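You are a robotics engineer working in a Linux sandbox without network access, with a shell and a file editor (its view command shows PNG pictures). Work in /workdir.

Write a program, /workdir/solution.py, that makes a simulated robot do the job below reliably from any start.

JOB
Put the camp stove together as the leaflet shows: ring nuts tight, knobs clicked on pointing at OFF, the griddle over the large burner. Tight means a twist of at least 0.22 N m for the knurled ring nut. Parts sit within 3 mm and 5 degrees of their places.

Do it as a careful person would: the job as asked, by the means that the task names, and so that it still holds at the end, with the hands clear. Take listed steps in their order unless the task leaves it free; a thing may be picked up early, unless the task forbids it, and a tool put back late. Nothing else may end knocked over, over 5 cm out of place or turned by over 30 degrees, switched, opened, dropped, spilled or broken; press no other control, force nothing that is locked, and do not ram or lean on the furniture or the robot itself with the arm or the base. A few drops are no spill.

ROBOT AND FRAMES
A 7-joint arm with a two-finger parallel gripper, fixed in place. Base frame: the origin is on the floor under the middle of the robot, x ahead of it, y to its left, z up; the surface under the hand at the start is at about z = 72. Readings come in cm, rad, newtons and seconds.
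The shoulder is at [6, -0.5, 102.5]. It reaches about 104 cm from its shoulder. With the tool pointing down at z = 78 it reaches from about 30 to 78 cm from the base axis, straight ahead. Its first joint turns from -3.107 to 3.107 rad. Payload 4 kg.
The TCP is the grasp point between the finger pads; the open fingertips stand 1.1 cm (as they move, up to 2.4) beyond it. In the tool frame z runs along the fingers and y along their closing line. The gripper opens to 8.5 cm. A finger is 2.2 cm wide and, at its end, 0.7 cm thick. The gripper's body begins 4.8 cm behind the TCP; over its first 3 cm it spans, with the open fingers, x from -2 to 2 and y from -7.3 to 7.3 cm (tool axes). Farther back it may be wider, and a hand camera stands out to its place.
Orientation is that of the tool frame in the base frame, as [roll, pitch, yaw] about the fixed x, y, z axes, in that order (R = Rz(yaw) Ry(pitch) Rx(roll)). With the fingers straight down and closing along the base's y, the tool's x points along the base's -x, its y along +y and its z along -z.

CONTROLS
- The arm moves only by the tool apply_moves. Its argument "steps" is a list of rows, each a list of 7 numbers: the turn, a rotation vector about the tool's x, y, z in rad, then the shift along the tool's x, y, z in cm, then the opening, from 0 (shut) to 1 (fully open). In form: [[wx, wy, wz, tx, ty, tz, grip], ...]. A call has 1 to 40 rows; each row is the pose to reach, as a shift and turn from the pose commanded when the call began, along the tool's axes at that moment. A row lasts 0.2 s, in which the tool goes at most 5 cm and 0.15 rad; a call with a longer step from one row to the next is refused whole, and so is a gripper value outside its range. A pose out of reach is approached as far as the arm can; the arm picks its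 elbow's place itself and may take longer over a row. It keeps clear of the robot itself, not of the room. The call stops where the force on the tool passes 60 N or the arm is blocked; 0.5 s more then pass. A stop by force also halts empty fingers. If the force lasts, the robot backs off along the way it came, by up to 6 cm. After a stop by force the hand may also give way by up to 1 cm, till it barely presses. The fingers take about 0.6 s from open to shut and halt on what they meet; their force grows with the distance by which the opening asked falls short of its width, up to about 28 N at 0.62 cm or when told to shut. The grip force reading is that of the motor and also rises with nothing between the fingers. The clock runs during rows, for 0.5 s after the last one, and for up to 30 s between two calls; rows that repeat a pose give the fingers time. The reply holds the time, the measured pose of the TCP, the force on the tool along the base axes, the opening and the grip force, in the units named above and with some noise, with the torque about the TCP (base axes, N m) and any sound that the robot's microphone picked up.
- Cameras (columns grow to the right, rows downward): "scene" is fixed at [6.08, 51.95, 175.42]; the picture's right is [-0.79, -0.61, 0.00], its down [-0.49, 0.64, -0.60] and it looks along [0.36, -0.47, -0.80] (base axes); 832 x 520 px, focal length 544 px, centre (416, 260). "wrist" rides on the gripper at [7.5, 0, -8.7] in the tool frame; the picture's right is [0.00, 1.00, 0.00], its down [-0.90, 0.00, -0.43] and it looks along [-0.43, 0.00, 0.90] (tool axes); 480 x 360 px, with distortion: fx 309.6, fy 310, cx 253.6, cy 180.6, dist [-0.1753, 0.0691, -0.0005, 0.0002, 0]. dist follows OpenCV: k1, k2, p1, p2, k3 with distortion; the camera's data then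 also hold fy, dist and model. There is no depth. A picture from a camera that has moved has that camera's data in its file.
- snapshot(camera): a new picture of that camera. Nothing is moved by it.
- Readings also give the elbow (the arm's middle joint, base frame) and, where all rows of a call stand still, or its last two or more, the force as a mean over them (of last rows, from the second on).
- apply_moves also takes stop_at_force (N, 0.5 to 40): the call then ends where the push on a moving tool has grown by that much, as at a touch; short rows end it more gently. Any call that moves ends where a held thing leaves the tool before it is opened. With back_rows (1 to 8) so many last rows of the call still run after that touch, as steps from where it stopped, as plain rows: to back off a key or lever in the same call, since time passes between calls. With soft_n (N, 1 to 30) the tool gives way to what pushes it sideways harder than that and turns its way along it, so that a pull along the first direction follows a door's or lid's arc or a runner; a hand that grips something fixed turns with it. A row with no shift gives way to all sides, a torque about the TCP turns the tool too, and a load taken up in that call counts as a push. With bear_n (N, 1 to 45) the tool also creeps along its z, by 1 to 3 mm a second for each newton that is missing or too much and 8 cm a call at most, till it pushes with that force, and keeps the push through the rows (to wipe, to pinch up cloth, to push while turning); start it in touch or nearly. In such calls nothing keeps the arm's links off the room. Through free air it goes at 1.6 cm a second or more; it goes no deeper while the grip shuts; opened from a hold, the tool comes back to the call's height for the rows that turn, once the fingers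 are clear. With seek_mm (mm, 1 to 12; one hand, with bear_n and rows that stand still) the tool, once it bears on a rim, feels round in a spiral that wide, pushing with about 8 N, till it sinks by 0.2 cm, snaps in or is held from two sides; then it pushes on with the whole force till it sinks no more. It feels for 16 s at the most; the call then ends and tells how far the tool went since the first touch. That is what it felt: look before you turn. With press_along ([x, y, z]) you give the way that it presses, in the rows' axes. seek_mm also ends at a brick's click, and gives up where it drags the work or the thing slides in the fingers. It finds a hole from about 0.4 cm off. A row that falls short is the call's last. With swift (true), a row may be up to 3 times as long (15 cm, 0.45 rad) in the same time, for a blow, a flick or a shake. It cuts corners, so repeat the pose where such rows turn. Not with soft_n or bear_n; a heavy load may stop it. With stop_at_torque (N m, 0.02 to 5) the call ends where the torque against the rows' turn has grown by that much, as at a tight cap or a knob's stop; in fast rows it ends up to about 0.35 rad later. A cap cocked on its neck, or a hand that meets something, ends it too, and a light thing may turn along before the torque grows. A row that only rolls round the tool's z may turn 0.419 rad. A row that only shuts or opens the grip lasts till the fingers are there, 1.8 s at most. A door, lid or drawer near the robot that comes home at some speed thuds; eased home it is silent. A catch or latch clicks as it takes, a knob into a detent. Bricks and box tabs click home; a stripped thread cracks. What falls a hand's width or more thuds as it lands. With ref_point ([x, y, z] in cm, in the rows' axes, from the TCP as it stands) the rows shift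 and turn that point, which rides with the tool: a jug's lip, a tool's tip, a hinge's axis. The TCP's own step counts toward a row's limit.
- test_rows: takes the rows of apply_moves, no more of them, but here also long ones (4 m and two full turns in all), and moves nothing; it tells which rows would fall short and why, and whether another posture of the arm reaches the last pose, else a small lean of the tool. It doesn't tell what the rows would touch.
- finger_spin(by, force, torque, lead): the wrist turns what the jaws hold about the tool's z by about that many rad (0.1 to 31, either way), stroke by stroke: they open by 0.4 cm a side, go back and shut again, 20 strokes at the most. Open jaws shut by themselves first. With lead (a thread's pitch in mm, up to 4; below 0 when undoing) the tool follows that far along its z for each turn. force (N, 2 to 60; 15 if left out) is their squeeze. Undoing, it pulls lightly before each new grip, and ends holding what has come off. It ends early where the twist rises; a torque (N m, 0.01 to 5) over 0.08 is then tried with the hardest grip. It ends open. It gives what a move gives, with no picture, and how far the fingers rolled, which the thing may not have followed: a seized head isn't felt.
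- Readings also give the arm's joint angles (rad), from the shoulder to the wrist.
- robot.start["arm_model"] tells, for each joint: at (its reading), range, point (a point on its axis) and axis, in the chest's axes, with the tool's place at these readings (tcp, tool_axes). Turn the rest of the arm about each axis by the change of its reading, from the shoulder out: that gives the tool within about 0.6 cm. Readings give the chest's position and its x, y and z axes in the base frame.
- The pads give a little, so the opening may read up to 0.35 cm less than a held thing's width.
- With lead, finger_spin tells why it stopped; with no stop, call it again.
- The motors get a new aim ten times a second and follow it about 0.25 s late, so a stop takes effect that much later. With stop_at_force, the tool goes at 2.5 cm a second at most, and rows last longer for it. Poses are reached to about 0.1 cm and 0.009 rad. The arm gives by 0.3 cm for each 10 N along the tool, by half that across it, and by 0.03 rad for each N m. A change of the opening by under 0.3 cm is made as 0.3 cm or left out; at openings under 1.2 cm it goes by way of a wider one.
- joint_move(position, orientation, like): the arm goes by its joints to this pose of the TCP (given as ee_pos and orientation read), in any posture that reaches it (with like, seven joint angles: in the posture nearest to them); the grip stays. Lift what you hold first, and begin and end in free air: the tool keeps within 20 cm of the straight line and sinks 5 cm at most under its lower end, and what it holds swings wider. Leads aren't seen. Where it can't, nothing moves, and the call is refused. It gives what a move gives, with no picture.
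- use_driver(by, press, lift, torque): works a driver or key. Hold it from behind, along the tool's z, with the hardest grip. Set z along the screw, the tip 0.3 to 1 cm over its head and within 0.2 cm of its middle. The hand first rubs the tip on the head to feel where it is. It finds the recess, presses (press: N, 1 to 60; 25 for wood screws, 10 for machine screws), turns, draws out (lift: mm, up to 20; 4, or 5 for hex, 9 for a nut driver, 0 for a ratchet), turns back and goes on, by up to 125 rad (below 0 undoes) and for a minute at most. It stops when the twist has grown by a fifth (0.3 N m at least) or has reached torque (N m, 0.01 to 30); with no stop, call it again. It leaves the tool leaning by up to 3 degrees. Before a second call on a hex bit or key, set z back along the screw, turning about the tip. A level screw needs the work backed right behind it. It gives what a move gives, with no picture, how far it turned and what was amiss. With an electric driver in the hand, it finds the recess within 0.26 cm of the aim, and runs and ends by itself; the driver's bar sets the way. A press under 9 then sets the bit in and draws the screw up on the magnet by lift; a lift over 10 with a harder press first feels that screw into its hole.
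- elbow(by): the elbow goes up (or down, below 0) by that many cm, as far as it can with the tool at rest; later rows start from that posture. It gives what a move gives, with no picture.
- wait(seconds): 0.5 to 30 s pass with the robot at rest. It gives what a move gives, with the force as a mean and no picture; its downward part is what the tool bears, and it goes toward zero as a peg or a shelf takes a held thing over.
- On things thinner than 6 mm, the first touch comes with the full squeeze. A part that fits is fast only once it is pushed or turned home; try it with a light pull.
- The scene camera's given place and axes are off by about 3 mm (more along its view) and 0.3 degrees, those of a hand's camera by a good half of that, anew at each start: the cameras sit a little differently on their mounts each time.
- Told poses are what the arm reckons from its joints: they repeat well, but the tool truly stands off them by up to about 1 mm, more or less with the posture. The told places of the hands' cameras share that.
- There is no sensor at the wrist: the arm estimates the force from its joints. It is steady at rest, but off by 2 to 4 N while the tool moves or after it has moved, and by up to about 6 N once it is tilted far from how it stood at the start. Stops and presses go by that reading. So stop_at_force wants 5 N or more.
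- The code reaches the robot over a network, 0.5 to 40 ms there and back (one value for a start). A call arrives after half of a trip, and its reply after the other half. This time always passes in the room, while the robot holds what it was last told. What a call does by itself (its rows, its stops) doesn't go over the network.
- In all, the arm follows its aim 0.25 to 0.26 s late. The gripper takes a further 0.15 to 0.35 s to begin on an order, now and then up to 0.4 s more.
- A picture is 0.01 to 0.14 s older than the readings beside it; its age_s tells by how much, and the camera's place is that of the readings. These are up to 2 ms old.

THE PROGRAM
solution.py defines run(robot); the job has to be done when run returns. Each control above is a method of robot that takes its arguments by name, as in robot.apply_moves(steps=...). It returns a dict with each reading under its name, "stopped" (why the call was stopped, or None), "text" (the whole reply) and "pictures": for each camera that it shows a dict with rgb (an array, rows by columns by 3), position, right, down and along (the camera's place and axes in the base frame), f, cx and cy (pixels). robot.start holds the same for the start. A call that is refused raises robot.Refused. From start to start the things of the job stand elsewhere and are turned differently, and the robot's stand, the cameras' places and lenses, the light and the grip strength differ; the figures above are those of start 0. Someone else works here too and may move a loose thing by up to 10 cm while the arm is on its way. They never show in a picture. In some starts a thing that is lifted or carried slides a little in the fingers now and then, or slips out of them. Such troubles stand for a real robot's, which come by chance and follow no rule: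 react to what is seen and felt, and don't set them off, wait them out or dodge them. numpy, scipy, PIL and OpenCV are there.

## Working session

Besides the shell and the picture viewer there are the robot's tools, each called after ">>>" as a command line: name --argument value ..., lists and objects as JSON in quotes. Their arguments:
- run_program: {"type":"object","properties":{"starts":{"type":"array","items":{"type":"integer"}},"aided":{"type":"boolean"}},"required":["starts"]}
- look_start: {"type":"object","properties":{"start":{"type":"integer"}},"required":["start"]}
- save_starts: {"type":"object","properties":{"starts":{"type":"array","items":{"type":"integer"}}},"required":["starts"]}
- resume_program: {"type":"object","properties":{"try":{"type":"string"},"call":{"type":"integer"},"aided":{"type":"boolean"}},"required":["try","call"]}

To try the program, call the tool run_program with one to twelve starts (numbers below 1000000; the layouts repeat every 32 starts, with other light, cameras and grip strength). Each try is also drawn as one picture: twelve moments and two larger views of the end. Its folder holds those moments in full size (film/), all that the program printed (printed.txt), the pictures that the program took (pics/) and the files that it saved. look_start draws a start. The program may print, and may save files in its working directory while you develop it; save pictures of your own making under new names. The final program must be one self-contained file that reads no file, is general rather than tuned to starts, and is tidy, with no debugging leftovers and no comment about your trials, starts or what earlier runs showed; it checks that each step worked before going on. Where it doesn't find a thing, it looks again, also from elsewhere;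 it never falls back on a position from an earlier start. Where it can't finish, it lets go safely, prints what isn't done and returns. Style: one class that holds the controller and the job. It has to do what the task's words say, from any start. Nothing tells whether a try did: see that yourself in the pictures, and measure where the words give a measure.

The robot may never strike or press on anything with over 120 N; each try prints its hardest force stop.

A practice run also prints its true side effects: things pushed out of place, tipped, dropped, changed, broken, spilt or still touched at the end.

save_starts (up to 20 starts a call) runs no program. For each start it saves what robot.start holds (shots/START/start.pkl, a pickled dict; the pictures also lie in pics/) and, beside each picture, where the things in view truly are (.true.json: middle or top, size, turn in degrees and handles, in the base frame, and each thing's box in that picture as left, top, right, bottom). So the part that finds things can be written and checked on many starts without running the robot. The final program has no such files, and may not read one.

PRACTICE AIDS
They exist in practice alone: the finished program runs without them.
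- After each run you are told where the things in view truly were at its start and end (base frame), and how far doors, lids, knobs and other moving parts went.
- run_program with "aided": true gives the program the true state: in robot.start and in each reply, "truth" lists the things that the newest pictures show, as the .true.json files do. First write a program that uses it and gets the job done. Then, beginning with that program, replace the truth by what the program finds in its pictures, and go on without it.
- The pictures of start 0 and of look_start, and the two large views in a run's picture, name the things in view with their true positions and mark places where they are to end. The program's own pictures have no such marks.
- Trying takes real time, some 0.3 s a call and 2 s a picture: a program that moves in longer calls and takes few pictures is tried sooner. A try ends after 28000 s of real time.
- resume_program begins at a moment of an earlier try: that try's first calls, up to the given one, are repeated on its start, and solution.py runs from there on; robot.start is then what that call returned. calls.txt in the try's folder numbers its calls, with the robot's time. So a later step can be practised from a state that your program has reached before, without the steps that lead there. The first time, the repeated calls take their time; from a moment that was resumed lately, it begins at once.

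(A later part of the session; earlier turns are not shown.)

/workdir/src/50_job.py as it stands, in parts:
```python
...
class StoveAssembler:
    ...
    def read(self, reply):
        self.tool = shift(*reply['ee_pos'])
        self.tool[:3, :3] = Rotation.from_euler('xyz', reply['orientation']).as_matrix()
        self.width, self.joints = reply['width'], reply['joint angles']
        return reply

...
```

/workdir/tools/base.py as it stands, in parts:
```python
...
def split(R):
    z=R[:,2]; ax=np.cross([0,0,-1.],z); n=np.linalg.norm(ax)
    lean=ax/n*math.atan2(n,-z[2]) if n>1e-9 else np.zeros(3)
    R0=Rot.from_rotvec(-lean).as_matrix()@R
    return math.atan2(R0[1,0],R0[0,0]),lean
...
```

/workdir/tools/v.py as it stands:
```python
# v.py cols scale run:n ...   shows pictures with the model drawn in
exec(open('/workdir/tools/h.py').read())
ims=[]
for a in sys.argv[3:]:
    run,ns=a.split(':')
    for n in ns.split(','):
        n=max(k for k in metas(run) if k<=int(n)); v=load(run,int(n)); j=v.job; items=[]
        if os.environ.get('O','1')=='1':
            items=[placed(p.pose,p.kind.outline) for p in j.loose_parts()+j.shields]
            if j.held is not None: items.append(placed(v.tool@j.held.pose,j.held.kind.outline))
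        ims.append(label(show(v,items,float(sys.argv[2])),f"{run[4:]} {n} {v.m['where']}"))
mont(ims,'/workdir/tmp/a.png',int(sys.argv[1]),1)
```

```bash
cd /workdir && grep -n "STEP 5 " -A42 runs/033_start2004/log.txt | cut -c1-230; grep -h "  elbow" runs/033*/log.txt | cut -c1-200 | awk 'NR%6==0'; grep -c "  elbow" runs/033*/log.txt
```

```text
78:[ 154  593.9] STEP 5 small burner cup
79-[ 154  593.9]   plan r52 az-42 roll-0.58 lean[-0.  0.] room 3.15 cpu 0.2
80-[ 156  596.5]   confirm m0.85 s1.00 [-0.01 -0.02  0.  ] [0. 0. 0.] TRUE d[-0.13 -0.02 -0.05] tilt 0 yaw -76.0/0
81-[ 156  596.5]   plan r52 az-42 roll-0.58 lean[-0.  0.] room 3.16 cpu 0.2
82-[ 158  599.0]   confirm m0.79 s1.00 [-0.02  0.03  0.  ] [0. 0. 0.] TRUE d[-0.11 -0.05 -0.05] tilt 0 yaw -76.0/0
83-[ 163  605.4]   picked w 3.81 [0.66, 0.66] vs plan [ 0.06 -0.02  0.11] [-0.4 -0.3 -0. ] free [ 0.01 -0.01  0.01] [-0.3 -0.2 -0. ]
84-[ 165  611.4]   hold  m0.63 | m0.59  w 3.81 TRUE d[-0.06 -0.05  0.05] tilt 0 yaw -20.0/56
85-[ 165  611.4]   follow r30 az8 roll-0.47 lean[-0.  1.] m0.67 s0.35 [-0.11 -0.25 -0.01] [0.  0.  0.1] | m0.81 s1.00 [0.02 0.09 0.  ] [0. 0. 0.]
86-[ 167  613.1]   hold SLID m0.62 | m0.67 [ 0.04 -0.18  0.32] [6.7 2.3 0. ] w 3.81 TRUE d[-0.33  0.06 -0.25] tilt 0 yaw -20.0/56
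87-[ 169  614.5]   hold  m0.68 | m0.67  w 3.81 TRUE d[-0.3   0.02 -0.32] tilt 7 yaw -20.0/56
88-[ 171  617.7]   press 6.0 gap 0.51 xy [ 0.14 -0.05] stopped [-1.0, -1.1, 2.1]
89-[ 174  619.6]   hold  m0.68 | m0.65  w 3.81 TRUE d[-0.36  0.01 -0.36] tilt 7 yaw -20.0/56
90-[ 176  622.7]   press 6.0 gap 0.53 xy [ 0.14 -0.04] stopped [1.3, -1.7, 3.4]
91-[ 180  625.3]   hold  m0.67 | m0.66  w 3.81 TRUE d[-0.31 -0.01 -0.32] tilt 7 yaw -20.0/56
92-[ 182  628.6]   press 6.0 gap 0.50 xy [ 0.04 -0.19] stopped [-1.6, -2.3, 1.8]
93-[ 185  630.5]   hold  m0.66 | m0.64  w 3.81 TRUE d[-0.34  0.03 -0.33] tilt 7 yaw -20.0/56
94-[ 187  633.7]   press 6.0 gap 0.50 xy [0.22 0.09] stopped [1.6, -0.2, 2.0]
95-[ 191  636.3]   hold  m0.66 | m0.63  w 3.81 TRUE d[-0.31 -0.02 -0.35] tilt 7 yaw -20.0/56
96-[ 193  639.7]   press 6.0 gap 0.51 xy [ 0.25 -0.13] stopped [1.5, -1.8, 1.7]
97-[ 197  642.2]   hold  m0.67 | m0.64  w 3.81 TRUE d[-0.37  0.05 -0.32] tilt 7 yaw -21.0/56
98-[ 199  645.7]   press 6.0 gap 0.51 xy [ 0.02 -0.02] stopped [-2.1, 0.8, 2.3]
99-[ 202  647.6]   hold  m0.65 | m0.66  w 3.81 TRUE d[-0.27  0.02 -0.35] tilt 7 yaw -20.0/56
100-[ 204  649.7]   press 6.0 gap 1.71 xy [ 0.06 -0.07] stopped [-1.7, -0.2, -0.3]
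101-[ 207  651.5]   hold SLID m0.63 | m0.67 [-0.08  0.14 -0.39] [-5.7 -1.8 -0. ] w 3.81 TRUE d[ 0.01 -0.03  0.04] tilt 7 yaw -20.0/56
102-[ 209  652.8]   hold  m0.65 | m0.63  w 3.81 TRUE d[-0.01 -0.02  0.06] tilt 1 yaw -20.0/56
103-[ 211  655.6]   press 6.0 gap 1.04 xy [-0.02  0.09] stopped [0.1, 2.0, 1.8]
104-[ 212  656.5] MISHAP in put_on/lower : the small burner cup does not go home | ['m0.65 s0.77 [-35.18  15.84  78.61] [-0.5 -0.6 56.1]', 'm0.63 s0.75 [-27.24  15.81  82.13] [ 7.5 10.1 55.8]']
105-[ 212  656.5]    last None F [-0.8, 1.3, 0.5] T [-0.42, -0.33, -0.2] w 3.81 miss [ 0.03  0.11 -0.  ] [-0.5 -0.2  0. ] q [0.3, 0.368, 0.243, 2.251, -0.166, 0.524, -0.258]
106-[ 213  658.2]   rest r48 az-1 roll-2.34 lean[ 0. -1.] part tilt 0 cpu 0.6
107-[ 216  668.6]   press 6.0 gap -0.03 xy [-0.04 -0.1 ] stopped [-1.3, -0.7, 2.9]
108-[ 226  689.7]   stray hunt small burner cup m0.74 t0 [54.   -1.04 73.25] TRUE d[-0.1  -0.06 -0.05] tilt 0 yaw -136.0/0
109-[ 230  707.8] OUT OF REACH find/find_stray/look_at [53.96, -2.14, 82.62] [0.195, 0.677, 0.386, 1.707, -0.337, 0.822, -1.279]
110-[ 230  707.8]   elbow [0.478, 0.801, 0.874, 1.719, -0.731, 0.984, -0.946] [0.195, 0.677, 0.386, 1.707, -0.337, 0.822, -1.279] [0.03 0.04 0.08]
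111-[ 233  718.2] OUT OF REACH find/find_stray/look_at [52.27, -3.53, 82.17] [-0.492, 0.682, -0.227, 1.813, -0.403, 0.702, 2.768]
112-[ 233  718.2]   elbow [-0.885, 0.883, -0.892, 1.796, 0.391, 0.695, 2.065] [-0.492, 0.682, -0.227, 1.813, -0.403, 0.702, 2.768] [-0.02  0.01  0.06]
113-[ 236  721.9]   stray hunt small burner cup m0.80 t0 [54.02 -1.03 73.25] TRUE d[-0.12 -0.07 -0.05] tilt 0 yaw -136.0/0
114-[ 236  721.9]   plan r48 az-1 roll-0.51 lean[-0. -8.] room 1.43 cpu 0.3
115-[ 238  735.0] OUT OF REACH pick [52.65, -0.21, 84.59] [0.26, 0.553, 0.314, 1.868, -0.164, 0.627, -0.394]
116-[ 238  735.0]   elbow [0.578, 0.651, 0.805, 1.881, -0.611, 0.735, 0.012] [0.26, 0.553, 0.314, 1.868, -0.164, 0.627, -0.394] [0.04 0.   0.06]
117-[ 239  735.0]   confirm m0.79 s1.00 [-0.04 -0.01  0.  ] [0. 0. 0.] TRUE d[-0.08 -0.07 -0.05] tilt 0 yaw -136.0/0
118-[ 239  735.0]   plan r48 az-1 roll-0.51 lean[-0. -8.] room 1.47 cpu 0.3
119-[ 241  737.4]   confirm m0.76 s1.00 [-0.01  0.01  0.  ] [0. 0. 0.] TRUE d[-0.07 -0.08 -0.05] tilt 0 yaw -136.0/0
120-[ 246  742.9]   picked w 3.75 [0.7, 0.7] vs plan [0.02 0.02 0.  ] [ 0.6 -0.2 -5.7] free [-0.02 -0.02 -0.01] [-0.7  0.6 -0.1]
[ 337  886.2]   elbow [0.26, 0.307, 0.717, 1.908, -0.23, 1.014, -1.082] [-0.009, 0.269, 0.367, 1.901, -0.11, 0.991, -1.216] [ 0.   -0.02  0.05]
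[  97  202.2]   elbow [-0.661, 0.482, 0.864, 1.819, -0.428, 1.038, -1.03] [-0.939, 0.405, 0.445, 1.808, -0.211, 0.974, -1.248] [ 0.02 -0.01  0.  ]
[ 131  280.6]   elbow [-2.039, 0.422, -0.703, 1.976, -0.171, 0.836, 2.546] [-1.944, 0.391, -0.567, 1.977, -0.253, 0.85, 2.627] [ 0.01  0.01 -0.01]
[ 310  907.5]   elbow [-0.471, 0.731, 0.876, 2.142, -0.284, 0.384, -1.086] [-0.812, 0.597, 0.363, 2.129, 0.588, 0.436, -1.941] [ 0.03 -0.01  0.03]
[ 367 1045.8]   elbow [-2.456, 0.682, -1.197, 1.918, 0.312, 0.867, 2.051] [-2.075, 0.419, -0.529, 1.929, -0.257, 0.862, 2.616] [ 0.02  0.   -0.01]
[ 510 1314.8]   elbow [-0.529, 0.824, -0.717, 1.607, 0.634, 0.958, 1.063] [-0.079, 0.689, 0.049, 1.63, -0.038, 0.826, 1.611] [-0.01 -0.03  0.01]
[ 595 1486.8]   elbow [-1.316, 0.614, 0.773, 1.021, -0.548, 1.22, 0.304] [-1.534, 0.559, 0.291, 1.004, -0.202, 1.157, 0.112] [-0.02  0.    0.1 ]
[ 714 1734.7]   elbow [0.005, 0.169, 0.707, 2.344, -0.182, 0.675, -0.836] [0.007, 0.169, 0.707, 2.342, -0.182, 0.675, -0.836] [ 0.01 -0.02  0.02]
[ 807 1892.2]   elbow [-0.169, 0.826, 1.049, 2.073, -0.581, 0.501, -0.78] [-0.632, 0.602, 0.316, 2.056, 0.569, 0.49, -1.888] [ 0.03 -0.04 -0.01]
[ 441 1038.8]   elbow [0.456, 0.684, 0.808, 1.435, -0.511, 1.241, -1.784] [0.152, 0.593, 0.255, 1.421, -0.164, 1.147, -2.059] [0.02 0.   0.04]
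[  97  171.1]   elbow [-0.562, 0.651, -0.99, 1.796, 0.178, 0.888, 2.178] [0.059, 0.436, -0.023, 1.817, -0.475, 0.969, 2.793] [ 0.05  0.03 -0.05]
[ 444 1087.3]   elbow [0.438, 0.803, -1.049, 1.019, 0.632, 1.529, 1.927] [0.712, 0.634, -0.305, 1.035, 0.11, 1.414, 2.231] [ 0.    0.01 -0.04]
[  75  147.2]   elbow [1.033, 0.838, 0.969, 1.679, -0.185, 0.757, -0.517] [0.532, 0.66, 0.105, 1.656, 0.648, 0.88, -1.215] [0.03 0.01 0.02]
[ 398 1032.0]   elbow [1.054, 1.011, 0.759, 0.716, -0.574, 1.471, -1.939] [0.972, 0.972, 0.464, 0.709, -0.321, 1.426, -2.032] [0.   0.   0.01]
[ 353  917.9]   elbow [-0.71, 0.677, -0.853, 1.396, 0.113, 1.166, 2.175] [-0.503, 0.571, -0.443, 1.407, -0.176, 1.175, 2.402] [-0.03  0.03  0.02]
runs/033_start148/log.txt:8
runs/033_start156/log.txt:47
runs/033_start2004/log.txt:7
runs/033_start2020/log.txt:11
runs/033_start2035/log.txt:5
runs/033_start2041/log.txt:7
runs/033_start2047/log.txt:10
```

```bash
cd /workdir && O=0 python3 tools/v.py 3 1 033_start156:501,503,511,532,602,700; grep -v "elbow\|OUT OF\|   last" runs/033_start156/log.txt | sed -n '/\[ 616/,$p' | cut -c1-200 | head -90
```

```text
[ 616 1526.1]   stray hunt knob m0.54 t96 [55.37 -6.64 73.49] 
[ 625 1552.8]   stray hunt knob m0.52 t96 [55.36 -6.77 73.49] 
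[ 625 1552.8] MISHAP in pick/plan : there is no way to take the knob | []
[ 627 1560.7] MISHAP in pick/plan : there is no way to take the knob | []
[ 641 1579.3]   plan r50 az-8 roll-0.70 lean[-0.  8.] room 1.33 cpu 0.4
[ 643 1589.1]   confirm m0.54 s1.00 [-0.21 -0.12  0.  ] [  0.    0.  174.5] 
[ 643 1589.1]   plan r50 az-8 roll-0.80 lean[-0. -8.] room 1.47 cpu 0.4
[ 645 1591.5]   confirm m0.39 s1.00 [ 0.22 -0.34  0.  ] [ 0.  0. -0.] 
[ 645 1591.5]   plan r49 az-8 roll-0.80 lean[-0. -8.] room 1.16 cpu 0.4
[ 647 1593.7]   confirm m0.41 s1.00 [0.01 0.03 0.  ] [  0.    0.  179.6] 
[ 650 1602.9] MISHAP in pick : the fingers did not close on the knob | ['m0.31 s1.00 [-0.   -0.07  0.  ] [ 0.  0. -0.]', 'm0.34 s1.00 [-0.01  0.03  0.  ] [ 0.   0.  -0.4]']
[ 661 1626.4]   stray hunt knob m0.51 t96 [55.16 -7.25 73.49] 
[ 670 1653.5]   stray hunt knob m0.51 t97 [55.18 -7.35 73.32] 
[ 670 1653.5] MISHAP in pick/plan : there is no way to take the knob | []
[ 672 1661.7] MISHAP in pick/plan : there is no way to take the knob | []
[ 703 1703.2]   plan r50 az-8 roll-0.72 lean[-0. -0.] room 1.48 cpu 0.4
[ 705 1716.6]   confirm m0.40 s1.00 [-0.24 -0.53  0.  ] [ 0.   0.  14.9] 
[ 705 1716.6]   plan r50 az-9 roll-0.71 lean[-0.  0.] room 1.52 cpu 0.3
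[ 707 1719.0]   confirm m0.43 s1.00 [-0.06 -0.1   0.  ] [ 0.   0.  70.3] 
[ 712 1727.1]   picked w 2.95 [0.32, 0.32] vs plan [ 0.06 -0.18 -0.04] [-0.2  0.1  3.5] free [-0.04  0.03 -0.06] [-0.3 -0.2  0. ]
[ 715 1734.7]   hold  m0.31 | m0.26 | m0.15  w 2.95 
[ 715 1734.7]   follow r26 az-35 roll-1.07 lean[0. 0.] m0.75 s0.40 [-0.05  0.01 -0.  ] [ 0.   0.  -0.1] | m0.97 s1.00 [-0.06 -0.01  0.  ] [0. 0. 0.]
[ 717 1736.3]   hold  m0.35 | m0.30 | m0.16  w 2.95 
[ 719 1738.7]   press 6.0 gap 1.08 xy [ 0.03 -0.  ] stopped [1.7, 0.6, 1.8]
[ 722 1740.3]   hold  m0.33 | m0.29 | m0.14  w 2.95 
[ 724 1742.7]   press 6.0 gap 1.09 xy [-0.06 -0.  ] stopped [1.1, 1.3, 2.3]
[ 727 1744.3]   hold  m0.32 | m0.29 | m0.15  w 2.95 
[ 729 1746.7]   press 6.0 gap 1.05 xy [0.04 0.01] stopped [0.1, 0.8, 2.4]
[ 732 1748.3]   hold  m0.29 | m0.29 | m0.16  w 2.95 
[ 734 1750.7]   press 6.0 gap 1.08 xy [-0.08 -0.03] stopped [0.6, 0.5, 3.8]
[ 737 1752.3]   hold  m0.28 | m0.29 | m0.17  w 2.95 
[ 739 1754.6]   press 6.0 gap 1.05 xy [0.05 0.02] stopped [0.6, -0.1, 3.5]
[ 742 1756.2]   hold  m0.34 | m0.33 | m0.17  w 2.95 
[ 744 1758.6]   press 6.0 gap 1.06 xy [-0.   -0.03] stopped [-0.1, 0.0, 2.6]
[ 747 1760.2]   hold  m0.31 | m0.27 | m0.17  w 2.95 
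[ 749 1762.6]   press 6.0 gap 1.02 xy [-0.02  0.04] stopped [-1.2, 0.3, 1.4]
[ 752 1764.2]   hold  m0.29 | m0.29 | m0.18  w 2.95 
[ 754 1766.6]   press 6.0 gap 1.08 xy [0.01 0.01] stopped [0.1, 0.1, 1.6]
[ 755 1767.5] MISHAP in put_on/lower : the knob does not go home | ['m0.29 s0.86 [-9.38 28.15 78.87] [ -0.3   3.8 -47.3]', 'm0.18 s1.00 [-0.11  0.09  0.  ] [-0. -0.  2.]']
[ 756 1769.2]   rest r44 az-65 roll0.03 lean[0. 0.] part tilt 0 cpu 0.4
[ 759 1780.8]   press 6.0 gap -0.02 xy [-0.06  0.03] stopped [0.6, 0.0, 2.8]
[ 771 1802.2]   stray hunt knob m0.51 t96 [ 24.82 -40.09  73.49] 
[ 781 1832.4]   stray hunt knob m0.55 t93 [ 24.42 -40.29  73.64] 
[ 781 1832.4]   plan r44 az-66 roll0.05 lean[22. -5.] room 4.07 cpu 0.1
[ 783 1840.1]   plan r44 az-66 roll0.05 lean[22. -5.] room 4.07 cpu 0.1
[ 790 1847.3]   picked w 3.07 [0.61] vs plan [0.22 0.27 0.16] [-2.1  1.5 -0.1] free [ 0.  0. -0.] [ 0. -0. -0.]
[ 790 1847.3]   rest r45 az-71 roll-0.61 lean[-0. 51.] part tilt 40 cpu 1.4
[ 793 1856.1]   press 6.0 gap -0.06 xy [-0.   -0.04] no stop [0.9, 0.2, 3.8]
[ 805 1879.3]   stray hunt knob m0.64 t5 [ 20.8  -41.54  72.94] 
[ 815 1910.8]   stray hunt knob m0.66 t0 [ 20.83 -41.52  73.02] 
[ 815 1910.8]   plan r44 az-70 roll1.39 lean[-0.  0.] room 5.00 cpu 0.2
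[ 817 1916.0]   confirm m0.87 s1.00 [-0.07  0.03  0.  ] [ 0.   0.  -0.2] 
[ 817 1916.0]   plan r44 az-70 roll1.39 lean[-0.  0.] room 5.00 cpu 0.2
[ 819 1918.0]   confirm m0.84 s1.00 [ 0.05 -0.01  0.  ] [0.  0.  0.6] 
[ 824 1924.2]   picked w 3.0 [0.8, 0.84] vs plan [-0.03 -0.09 -0.  ] [ 0.  -0.1 -0.1] free [-0.02  0.01 -0.08] [ 0.2 -0.9  0. ]
[ 826 1930.5]   hold  m0.94 | m0.94 | m0.98 [0. 0. 0.] [ 0.  -0.   0.4] w 3.0 
[ 826 1930.5]   follow r25 az-37 roll-0.18 lean[ 0. -0.] m0.76 s0.53 [-0.01  0.11 -0.  ] [ 0.   0.  -0.1] | m0.95 s1.00 [-0.04  0.04  0.  ] [0. 0. 0.]
[ 828 1932.1]   hold  m0.84 | m0.87 | m0.98 [-0.  0.  0.] [-0. -0.  0.] w 3.0 
[ 830 1934.8]   press 6.0 gap 0.75 xy [-0.07  0.08] stopped [-0.9, -0.2, 2.4]
[ 833 1936.4]   hold  m0.86 | m0.87 | m0.94 [-0. -0.  0.] [-0.   0.  -0.1] w 3.0 
[ 835 1939.2]   press 6.0 gap 0.82 xy [-0.03  0.04] stopped [-1.3, 0.0, 1.8]
[ 838 1940.8]   hold  m0.87 | m0.87 | m0.97 [0. 0. 0.] [ 0.   0.  -0.1] w 3.0 
[ 840 1943.0]   press 6.0 gap 1.10 xy [-0.06 -0.04] stopped [-0.1, 0.0, 2.4]
[ 843 1944.7]   hold  m0.84 | m0.85 | m0.97 [-0. -0.  0.] [-0.   0.   0.1] w 3.0 
[ 845 1947.7]   press 6.0 gap 0.52 xy [ 0.02 -0.07] stopped [1.0, 0.3, 1.1]
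[ 848 1949.3]   hold  m0.88 | m0.88 | m0.97 [0. 0. 0.] [-0.   0.  -0.1] w 3.0 
[ 850 1951.6]   press 6.0 gap 1.11 xy [0.06 0.09] stopped [2.2, -0.2, 3.3]
[ 853 1953.3]   hold  m0.84 | m0.82 | m0.96 [0. 0. 0.] [0.  0.  0.1] w 3.0 
[ 855 1956.1]   press 6.0 gap 0.71 xy [-0.02  0.12] stopped [3.0, 2.4, 3.3]
[ 858 1957.7]   hold  m0.87 | m0.81 | m0.97 [-0. -0.  0.] [-0.   0.  -0.1] w 3.0 
[ 860 1960.0]   press 6.0 gap 1.08 xy [ 0.03 -0.1 ] stopped [-0.2, -0.4, 2.0]
[ 863 1961.7]   hold  m0.86 | m0.83 | m0.89 [0. 0. 0.] [-0. -0. -0.] w 3.0 
[ 865 1964.1]   press 6.0 gap 1.15 xy [-0.01  0.03] stopped [0.6, 0.0, 2.0]
[ 866 1965.0] MISHAP in put_on/lower : the knob does not go home | ['m0.83 s0.86 [-25.87   8.77  79.11] [ -0.1   5.7 -47.3]', 'm0.89 s1.00 [0.12 0.03 0.  ] [ 0. -0. -0.]']
[ 867 1966.7]   rest r44 az-65 roll-0.17 lean[-0.  0.] part tilt 0 cpu 0.4
[ 870 1978.0]   press 6.0 gap 0.07 xy [0.02 0.01] no stop [0.5, 0.9, 6.1]
[ 873 1984.9] END fitted 13 cpu 267
```

View /workdir/tmp/a.png

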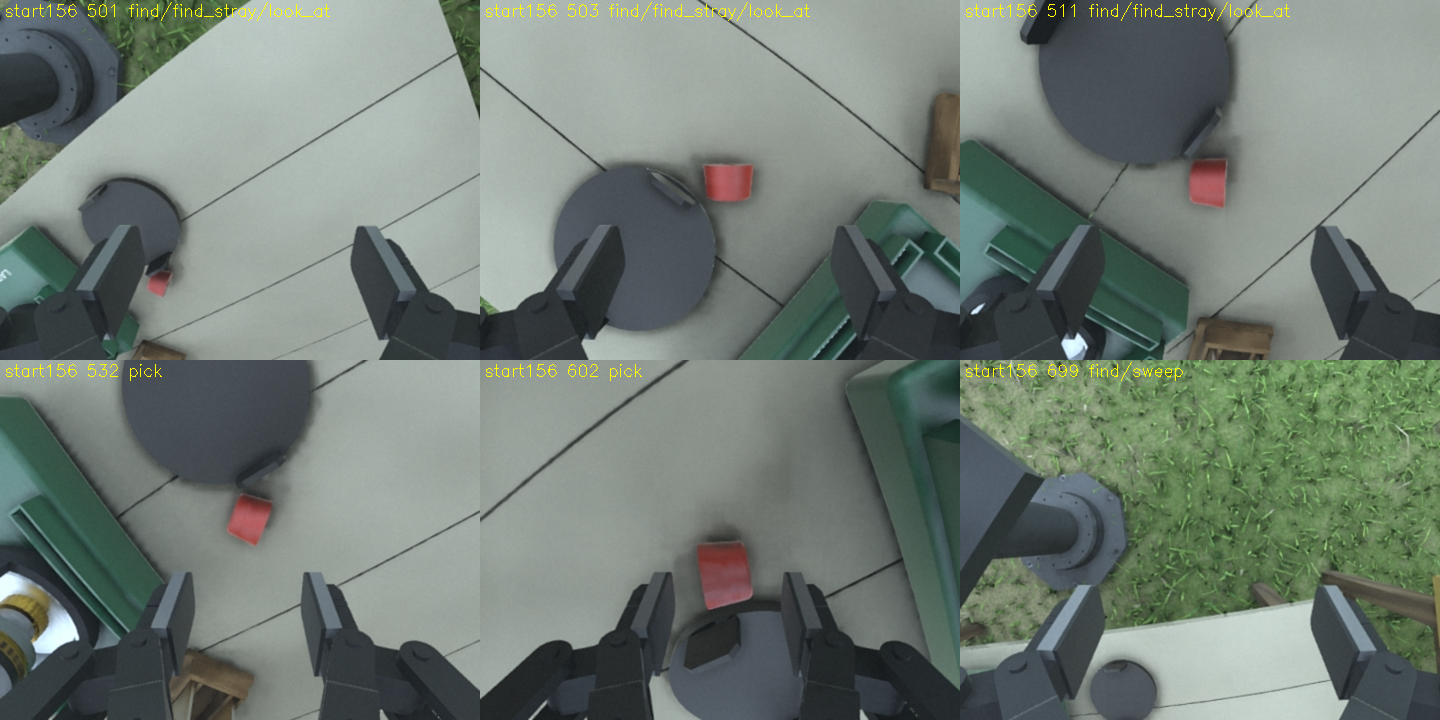

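```bash
cd /workdir && python3 tools/v.py 3 1 033_start156:715,826,828,848,472,474; grep -n "STEP 12" -A16 runs/033_start156/log.txt | cut -c1-200; for f in runs/0[23][039]*/log.txt; do awk '/STEP/{s=$0} /press 6/{if (s ~ /knob/) printf "%s ", $0=="" ? "" : gensub(/.*gap ([-0-9.]*).*/,"\\1",1)} END{printf "| "}' $f; done; cat tools/z.py
```

```text
258:[ 462 1221.4] STEP 12 knob
259-[ 462 1221.4]   plan r53 az-88 roll-0.70 lean[-0.  0.] room 5.00 cpu 0.1
260-[ 464 1225.8]   confirm m0.86 s1.00 [ 0.04 -0.02  0.  ] [0.  0.  0.2] 
261-[ 464 1225.8]   plan r53 az-88 roll-0.69 lean[-0. -0.] room 5.00 cpu 0.1
262-[ 466 1227.7]   confirm m0.75 s1.00 [-0.06 -0.01  0.  ] [0.  0.  0.1] 
263-[ 471 1233.2]   picked w 3.0 [0.77, 0.83] vs plan [-0.05 -0.03 -0.05] [-0.2  0.1 -0. ] free [-0.04 -0.03 -0.14] [ 1.  -0.4 -0. ]
264-[ 473 1242.1]   hold  m0.64 | m0.62 | m0.98 [0. 0. 0.] [-0.   0.   8.5] w 2.95 
265-[ 473 1242.1]   follow r28 az-23 roll0.37 lean[ 0. -0.] m0.75 s0.40 [ 0.03  0.04 -0.  ] [ 0.   0.  -0.1] | m0.98 s1.00 [0.01 0.03 0.  ] [0. 0. 0.]
266-[ 475 1243.8]   hold  m0.59 | m0.59 | m0.98 [0. 0. 0.] [0.  0.  0.4] w 2.95 
267-[ 477 1247.3]   press 6.0 gap 0.23 xy [0.02 0.06] stopped [1.2, 0.3, 0.8]
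268-[ 478 1247.3]   hold  m0.60 | m0.60 | m0.98 [0. 0. 0.] [0. 0. 0.] w 2.95 
269-[ 479 1249.6] HEARD snap put_on/snap_on/press_down
270-[ 479 1249.6]   press 28.0 gap 0.08 xy [0.01 0.03] stopped [1.4, 0.7, 1.5]
271-[ 481 1252.2] STEP 13 knob
272-[ 481 1252.2]   plan r60 az11 roll-0.73 lean[-0. -0.] room 5.00 cpu 0.2
273-[ 483 1256.3]   confirm m0.80 s1.00 [0.2 0.3 0. ] [0.  0.  0.7] 
274-[ 483 1256.3]   plan r60 az11 roll-0.72 lean[-0.  0.] room 5.00 cpu 0.2
| | 0.10 0.13 | 0.13 0.29 | 0.01 0.20 | 0.11 0.16 | 0.19 0.12 | 0.21 0.16 | 0.16 0.14 | 0.14 0.21 | 0.19 0.11 | 0.25 0.05 | 0.12 1.13 1.14 1.12 1.12 1.10 1.10 1.01 1.10 0.05 0.98 0.98 0.99 1.04 0.96 0.96 0.97 1.04 -0.04 1.07 1.09 1.08 1.08 1.03 1.06 1.06 1.06 -0.04 1.09 1.07 1.06 1.08 1.01 1.04 1.03 1.06 -0.14 | 0.10 0.20 | 0.03 0.08 | 0.12 0.14 | 0.27 0.07 | 0.14 0.13 | 0.15 0.13 | 0.13 -0.03 | 0.15 0.13 | 0.13 0.09 | | | 0.17 0.12 | 0.23 1.08 1.09 1.05 1.08 1.05 1.06 1.02 1.08 -0.02 -0.06 0.75 0.82 1.10 0.52 1.11 0.71 1.08 1.15 0.07 | 0.11 0.14 | 0.19 0.13 | 0.13 0.15 | 0.13 0.11 | 0.04 0.07 | # z.py cols zoom half run:n[@u,v] ...  crops
exec(open('/workdir/tools/h.py').read())
ims=[]; z=float(sys.argv[2]); h=int(sys.argv[3])
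for a in sys.argv[4:]:
    a,_,at=a.partition('@'); run,ns=a.split(':')
    for n in ns.split(','):
        n=max(k for k in metas(run) if k<=int(n)); v=load(run,n); j=v.job; items=[]
        if os.environ.get('O','1')=='1' and j.held is not None: items.append(placed(v.tool@j.held.pose,j.held.kind.outline))
        u,w=map(int,at.split(',')) if at else (253,220)
        im=show(v,items,z); im=cv2.copyMakeBorder(im,*[int(h*z)]*4,0)[int(w*z):int((w+2*h)*z),int(u*z):int((u+2*h)*z)]
        ims.append(label(im,f"{run[4:]} {n}"))
mont(ims,'/workdir/tmp/a.png',int(sys.argv[1]),1)
```

View /workdir/tmp/a.png

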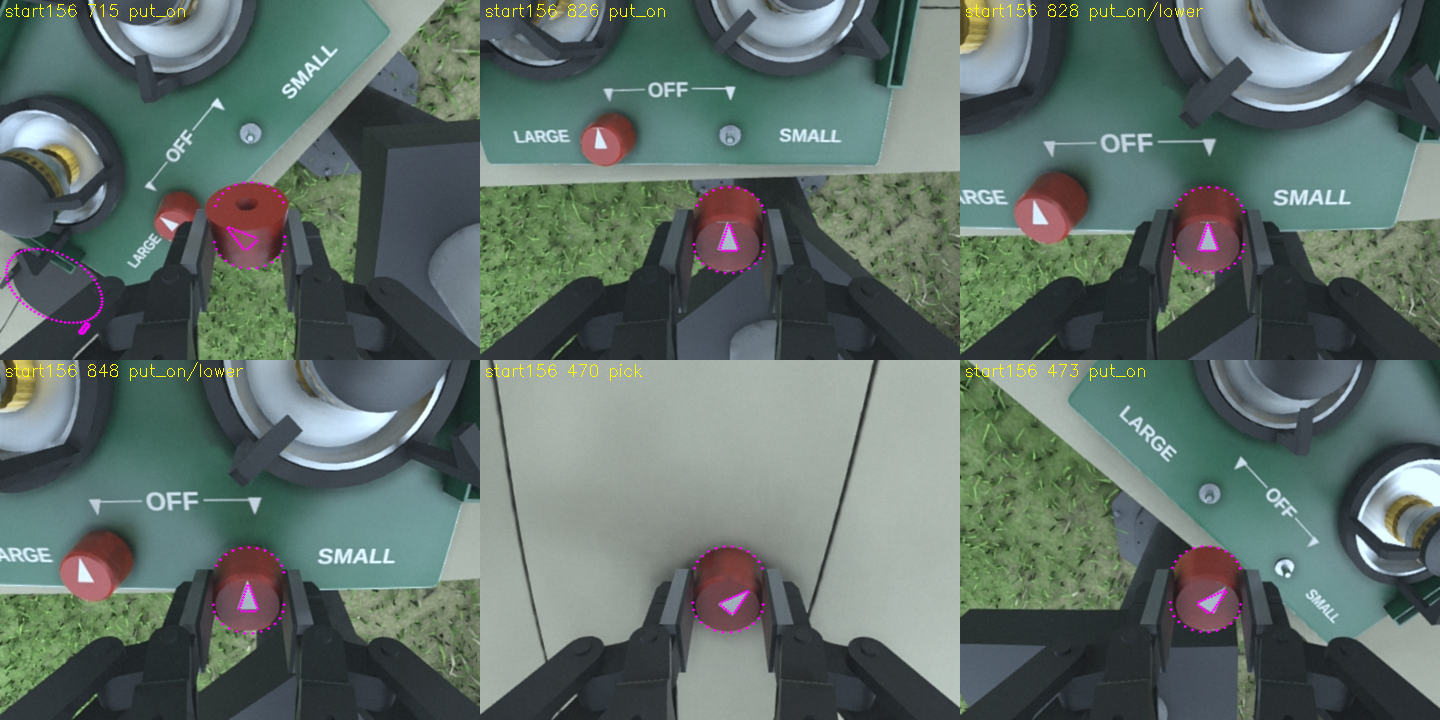

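```bash
cd /workdir && cat > tools/t30.py <<'E'
import glob,re,collections
C=collections.defaultdict(list); N=0; per=[]
for d in sorted(glob.glob('/workdir/runs/0*')):
    run=d.split('/')[-1]
    if run[:3] not in ('018','020','023','028','029','033','019','022','016','017')+tuple('0%d'%k for k in range(34,99)): continue
    try: L=open(d+'/log.txt').read().split('\n')
    except Exception: continue
    if not any('STEP 0' in l for l in L): continue
    N+=1; n=0
    for i,l in enumerate(L):
        m=re.search(r'SLIP (\D+) tool \[[^,]*,[^,]*, ([\d.]+)',l); m2=re.search(r'the (\D+) has slipped out',l)
        if (m and m[1]!='None') or m2:
            k=(m or m2)[1]; n+=1; H=[]
            for x in L[i+1:]:
                if 'STEP' in x or 'SLIP' in x and 'None' not in x: break
                h=re.search(r'stray hunt \D+ m([\d.]+) t(\d+) \[.* ([\d.]+) *\] ',x)
                if h: H.append(h)
                if len(H)==2: break
            h=H[-1] if H else None
            C[k.split()[-1]].append(f"{m and round(float(m[2])-72)}:"+(f"t{h[2]}z{float(h[3])-72:.0f}"+('?' if float(h[1])<.42 else '') if h else '-'))
    per.append(n)
print(N,'runs',collections.Counter(per))
for k,v in C.items(): print(k,len(v),' '.join(v))
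E
python3 tools/t30.py
```

```text
49 runs Counter({0: 29, 1: 11, 2: 5, 3: 2, 5: 2})
support 11 None:- None:- 9:- 19:- 19:- 10:- 17:t0z-72 11:t0z1 21:t6z5? 21:t10z7 16:t0z-72
griddle 6 15:- 15:- 14:- 10:- 7:- 12:t0z-72
knob 4 16:- 17:- 16:- 17:t96z1
bowl 5 15:- 5:- 15:- 15:- None:t25z7
top 4 5:- 7:t2z1 14:t2z10 12:t179z1
ring 2 11:- 5:t0z1
cup 2 15:t0z1 6:t0z1
nut 3 10:t0z1 5:t0z1 5:t180z1
```

```bash
cd /workdir && wc -l src/*.py && cat src/45_steps.py
```

```text
   86 src/10_geometry.py
  153 src/20_outlines.py
   24 src/25_hand.py
  250 src/30_vision.py
   84 src/32_strays.py
   90 src/35_fixtures.py
  215 src/40_space.py
  123 src/45_steps.py
  778 src/50_job.py
 1803 total
# ------------------------------------------------------------------ grasps and steps

ALL_YAWS = np.arange(24) * PI / 12
LOWEST_TIP = 0.17
NUT_TRAVEL = 0.9
BOWL_SLOPE = math.radians(21.5)
PITCHES = np.radians((0, -16, -8, 8, 15, 21, 26, 31, 36, 42))
# For the parts that are held across: the height to which the pads reach down, and the middle of the wall.
WALLS = {'nut': (0.33, 0.55), 'cup': (1.4, 1.9), 'ring': (0.65, 1.05), 'top': (0.55, 0.85), 'knob': (0.7, 1.1)}


def grasp_of(pinch, depth, width, opening, yaw, pitch=0.0, lean=0.0, slide=0.0):
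    """A grasp whose pads meet at a point of the part, their tips reaching by depth beyond it."""
    pose = shift(*pinch) @ tool_pose(yaw, pitch, lean) @ shift(slide, 0.0, depth - fingertip(width))
    return SimpleNamespace(pose=pose, held=inverse(pose), width=width, opening=opening, cost=2.5 * abs(pitch))


def tip_grasp(pinch, spare, width, opening, yaw, pitch):
    """A grasp whose fingertips end at a point of the part, their lower corners at most spare below it."""
    slide = max(1.1 - spare / (abs(math.sin(pitch)) + 1e-6), 0.0)
    return grasp_of(pinch, 0.0, width, opening, yaw, pitch, slide=math.copysign(slide, pitch))


def rim_grasps():
    """Pinches of a drip bowl's sloping wall; pads that lean otherwise than the wall tip the bowl into line."""
    grasps = []
    for yaw, side, pitch, excess in itertools.product(
            np.arange(48) * PI / 24, (-1, 1), np.radians((0, -6, 6, 12, 18, 24, 30)), (0.0, 0.11, -0.11, -0.2)):
        pinch = carry(turn(z=yaw), np.array([1.1 * math.sin(pitch), side * 4.04, 1.02 + abs(math.sin(pitch))]))
        grasp = grasp_of(pinch, 0.5, 0.35, 1.3, yaw, pitch, -side * (BOWL_SLOPE + excess))
        grasp.held = grasp_of(pinch, 0.5, 0.35, 1.3, yaw, pitch, -side * BOWL_SLOPE).held
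        grasp.cost += 4 * abs(pitch) + 15 * abs(excess)
        grasps.append(grasp)
    return grasps


def shield_grasps(kind):
    """Pinches of a shield's top edge; pads that lean tip the shield about its foot, into line."""
    opening, most = (3.0, 4) if kind is SHORT_SHIELD else (4.4, 8)
    grasps = []
    for yaw, lean in itertools.product((0, PI), np.radians(np.arange(-most, most + 1))):
        grasp = grasp_of((0.0, 0.0, 9.1), 0.9, 0.22, opening, yaw)
        grasp.pose = shift(z=1.0) @ turn(x=lean) @ shift(z=-1.0) @ grasp.pose
        grasp.cost = 30 * abs(lean)
        grasps.append(grasp)
    return grasps


def prong_grasps():
    """Pinches of a pan support's prong: across its head, or by its flat sides, between which it sags."""
    grasps = []
    for yaw, pitch in itertools.product(ALL_YAWS[::6], np.radians(np.arange(-8, 57, 4))):
        pinch = carry(turn(z=yaw), np.array([-4.13, 0.0, 5.9]))
        grasps += [tip_grasp(pinch, 0.1, 2.05, 3.4, yaw + side, pitch) for side in (-PI / 2, PI / 2)]
        for skew in np.radians((0, -10, 10, -20, 20)):
            grasp = grasp_of(pinch - 0.4 * UP, 0.0, 0.45, 3.4, yaw + skew, pitch)
            grasp.held = grasp_of(pinch - 0.4 * UP, 0.0, 0.45, 3.4, yaw, pitch).held
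            grasp.cost += 2.0 + 5 * abs(skew)
            grasps.append(grasp)
    return grasps


def ear_grasps():
    """Pinches of the griddle's ears."""
    return [grasp_of((x, 0.0, 1.25 + 1.1 * abs(math.sin(pitch))), 0.0, 0.4, 2.0, yaw, pitch)
            for x in (-5.18, 5.18) for yaw in (-PI / 2, PI / 2) for pitch in PITCHES]


def wall_grasps(kind, tilt):
    """Grasps across the round wall of a small part that stands, lies on its side or is upside down."""
    low, middle = WALLS[kind.family]
    width, opening = 2.92 if kind is KNOB else 2 * kind.radius, 2 * kind.radius + 1.4
    if 0.7 < tilt < PI - 0.7:
        return [grasp_of((0.0, 0.0, middle), 0.7, width, opening, yaw, pitch)
                for yaw in ALL_YAWS for pitch in np.radians(np.arange(-120, 121, 8))]
    frame, pitches = np.eye(4), PITCHES
    if tilt > PI / 2:
        frame, pitches, low = shift(z=kind.height) @ turn(x=PI), np.radians(np.arange(-48, 81, 4)), 0.33
    grasps = []
    for yaw, pitch in itertools.product(ALL_YAWS, pitches):
        grasp = tip_grasp((0.0, 0.0, low), low - LOWEST_TIP, width, opening, yaw, pitch)
        grasp.pose = frame @ grasp.pose
        grasp.held, grasp.cost = inverse(grasp.pose), 2.5 * (PI - tilt_of(grasp.pose))
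        grasps.append(grasp)
    return grasps


def grasps_for(part):
    """All the ways to hold a part, as tool poses in its frame."""
    if part.kind.family in WALLS:
        return wall_grasps(part.kind, tilt_of(part.pose))
    if part.kind.family == 'shield':
        return shield_grasps(part.kind)
    return {'bowl': rim_grasps, 'support': prong_grasps, 'griddle': ear_grasps}[part.kind.family]()


def step_of(kind, at, height, hover, guide=None, yaws=ALL_YAWS, force=6.0, slack=0.3, play=0.0):
    """One part's place on the stove.

    It is lowered from hover cm above that place till it presses with the force, and has gone in
    if that is within slack; guide is the outline, about the deck under it, of what it goes onto.
    Where that stands off its own place, the part is set nearer to the right place by the play.
    """
    return SimpleNamespace(kind=kind, seat=shift(*at, height), hover=hover, yaws=yaws, force=force, slack=slack,
                           play=play, guide=None if guide is None else placed(shift(z=-height), guide))


def leaflet_steps():
    post, washer = circle(0.6, 2.9), circle(0.7, 0.3)
    burners = list(zip(POSTS, CUPS, RINGS, TOPS))
    return [
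        *(step_of(BOWL, at, 0.0, 3.6, post) for at in POSTS),
        *(step_of(NUT, at, 0.3, 3.3, post, slack=NUT_TRAVEL + 0.3) for at in POSTS),
        *(step_of(cup, at, 1.55, 2.2, post) for at, cup, _, _ in burners),
        *(step_of(ring, at, 3.45, 1.6, placed(shift(z=1.55), cup.rounds), play=0.07) for at, cup, ring, _ in burners),
        *(step_of(top, at, 4.38, 1.6, placed(shift(z=3.45), ring.rounds), play=0.07) for at, _, ring, top in burners),
        *(step_of(SUPPORT, at, 0.0, 3.0, BOWL.rounds, ALL_YAWS[3::6]) for at in POSTS),
        *(step_of(KNOB, at, 0.3, 2.0, washer, [PI / 2]) for at in SPINDLES),
        step_of(GRIDDLE, POSTS[0], 5.9, 1.8, None, [-PI / 2, PI / 2]),
        *(step_of(SHORT_SHIELD, (x, 1.9), 0.0, 2.7, None, [-PI / 2, PI / 2], 12.0, SLOT_DEPTH - 0.5) for x in (-14.0, 14.0)),
        step_of(LONG_SHIELD, (0.0, 8.7), 0.0, 2.7, None, [0.0, PI], 12.0, SLOT_DEPTH - 0.5)]
```

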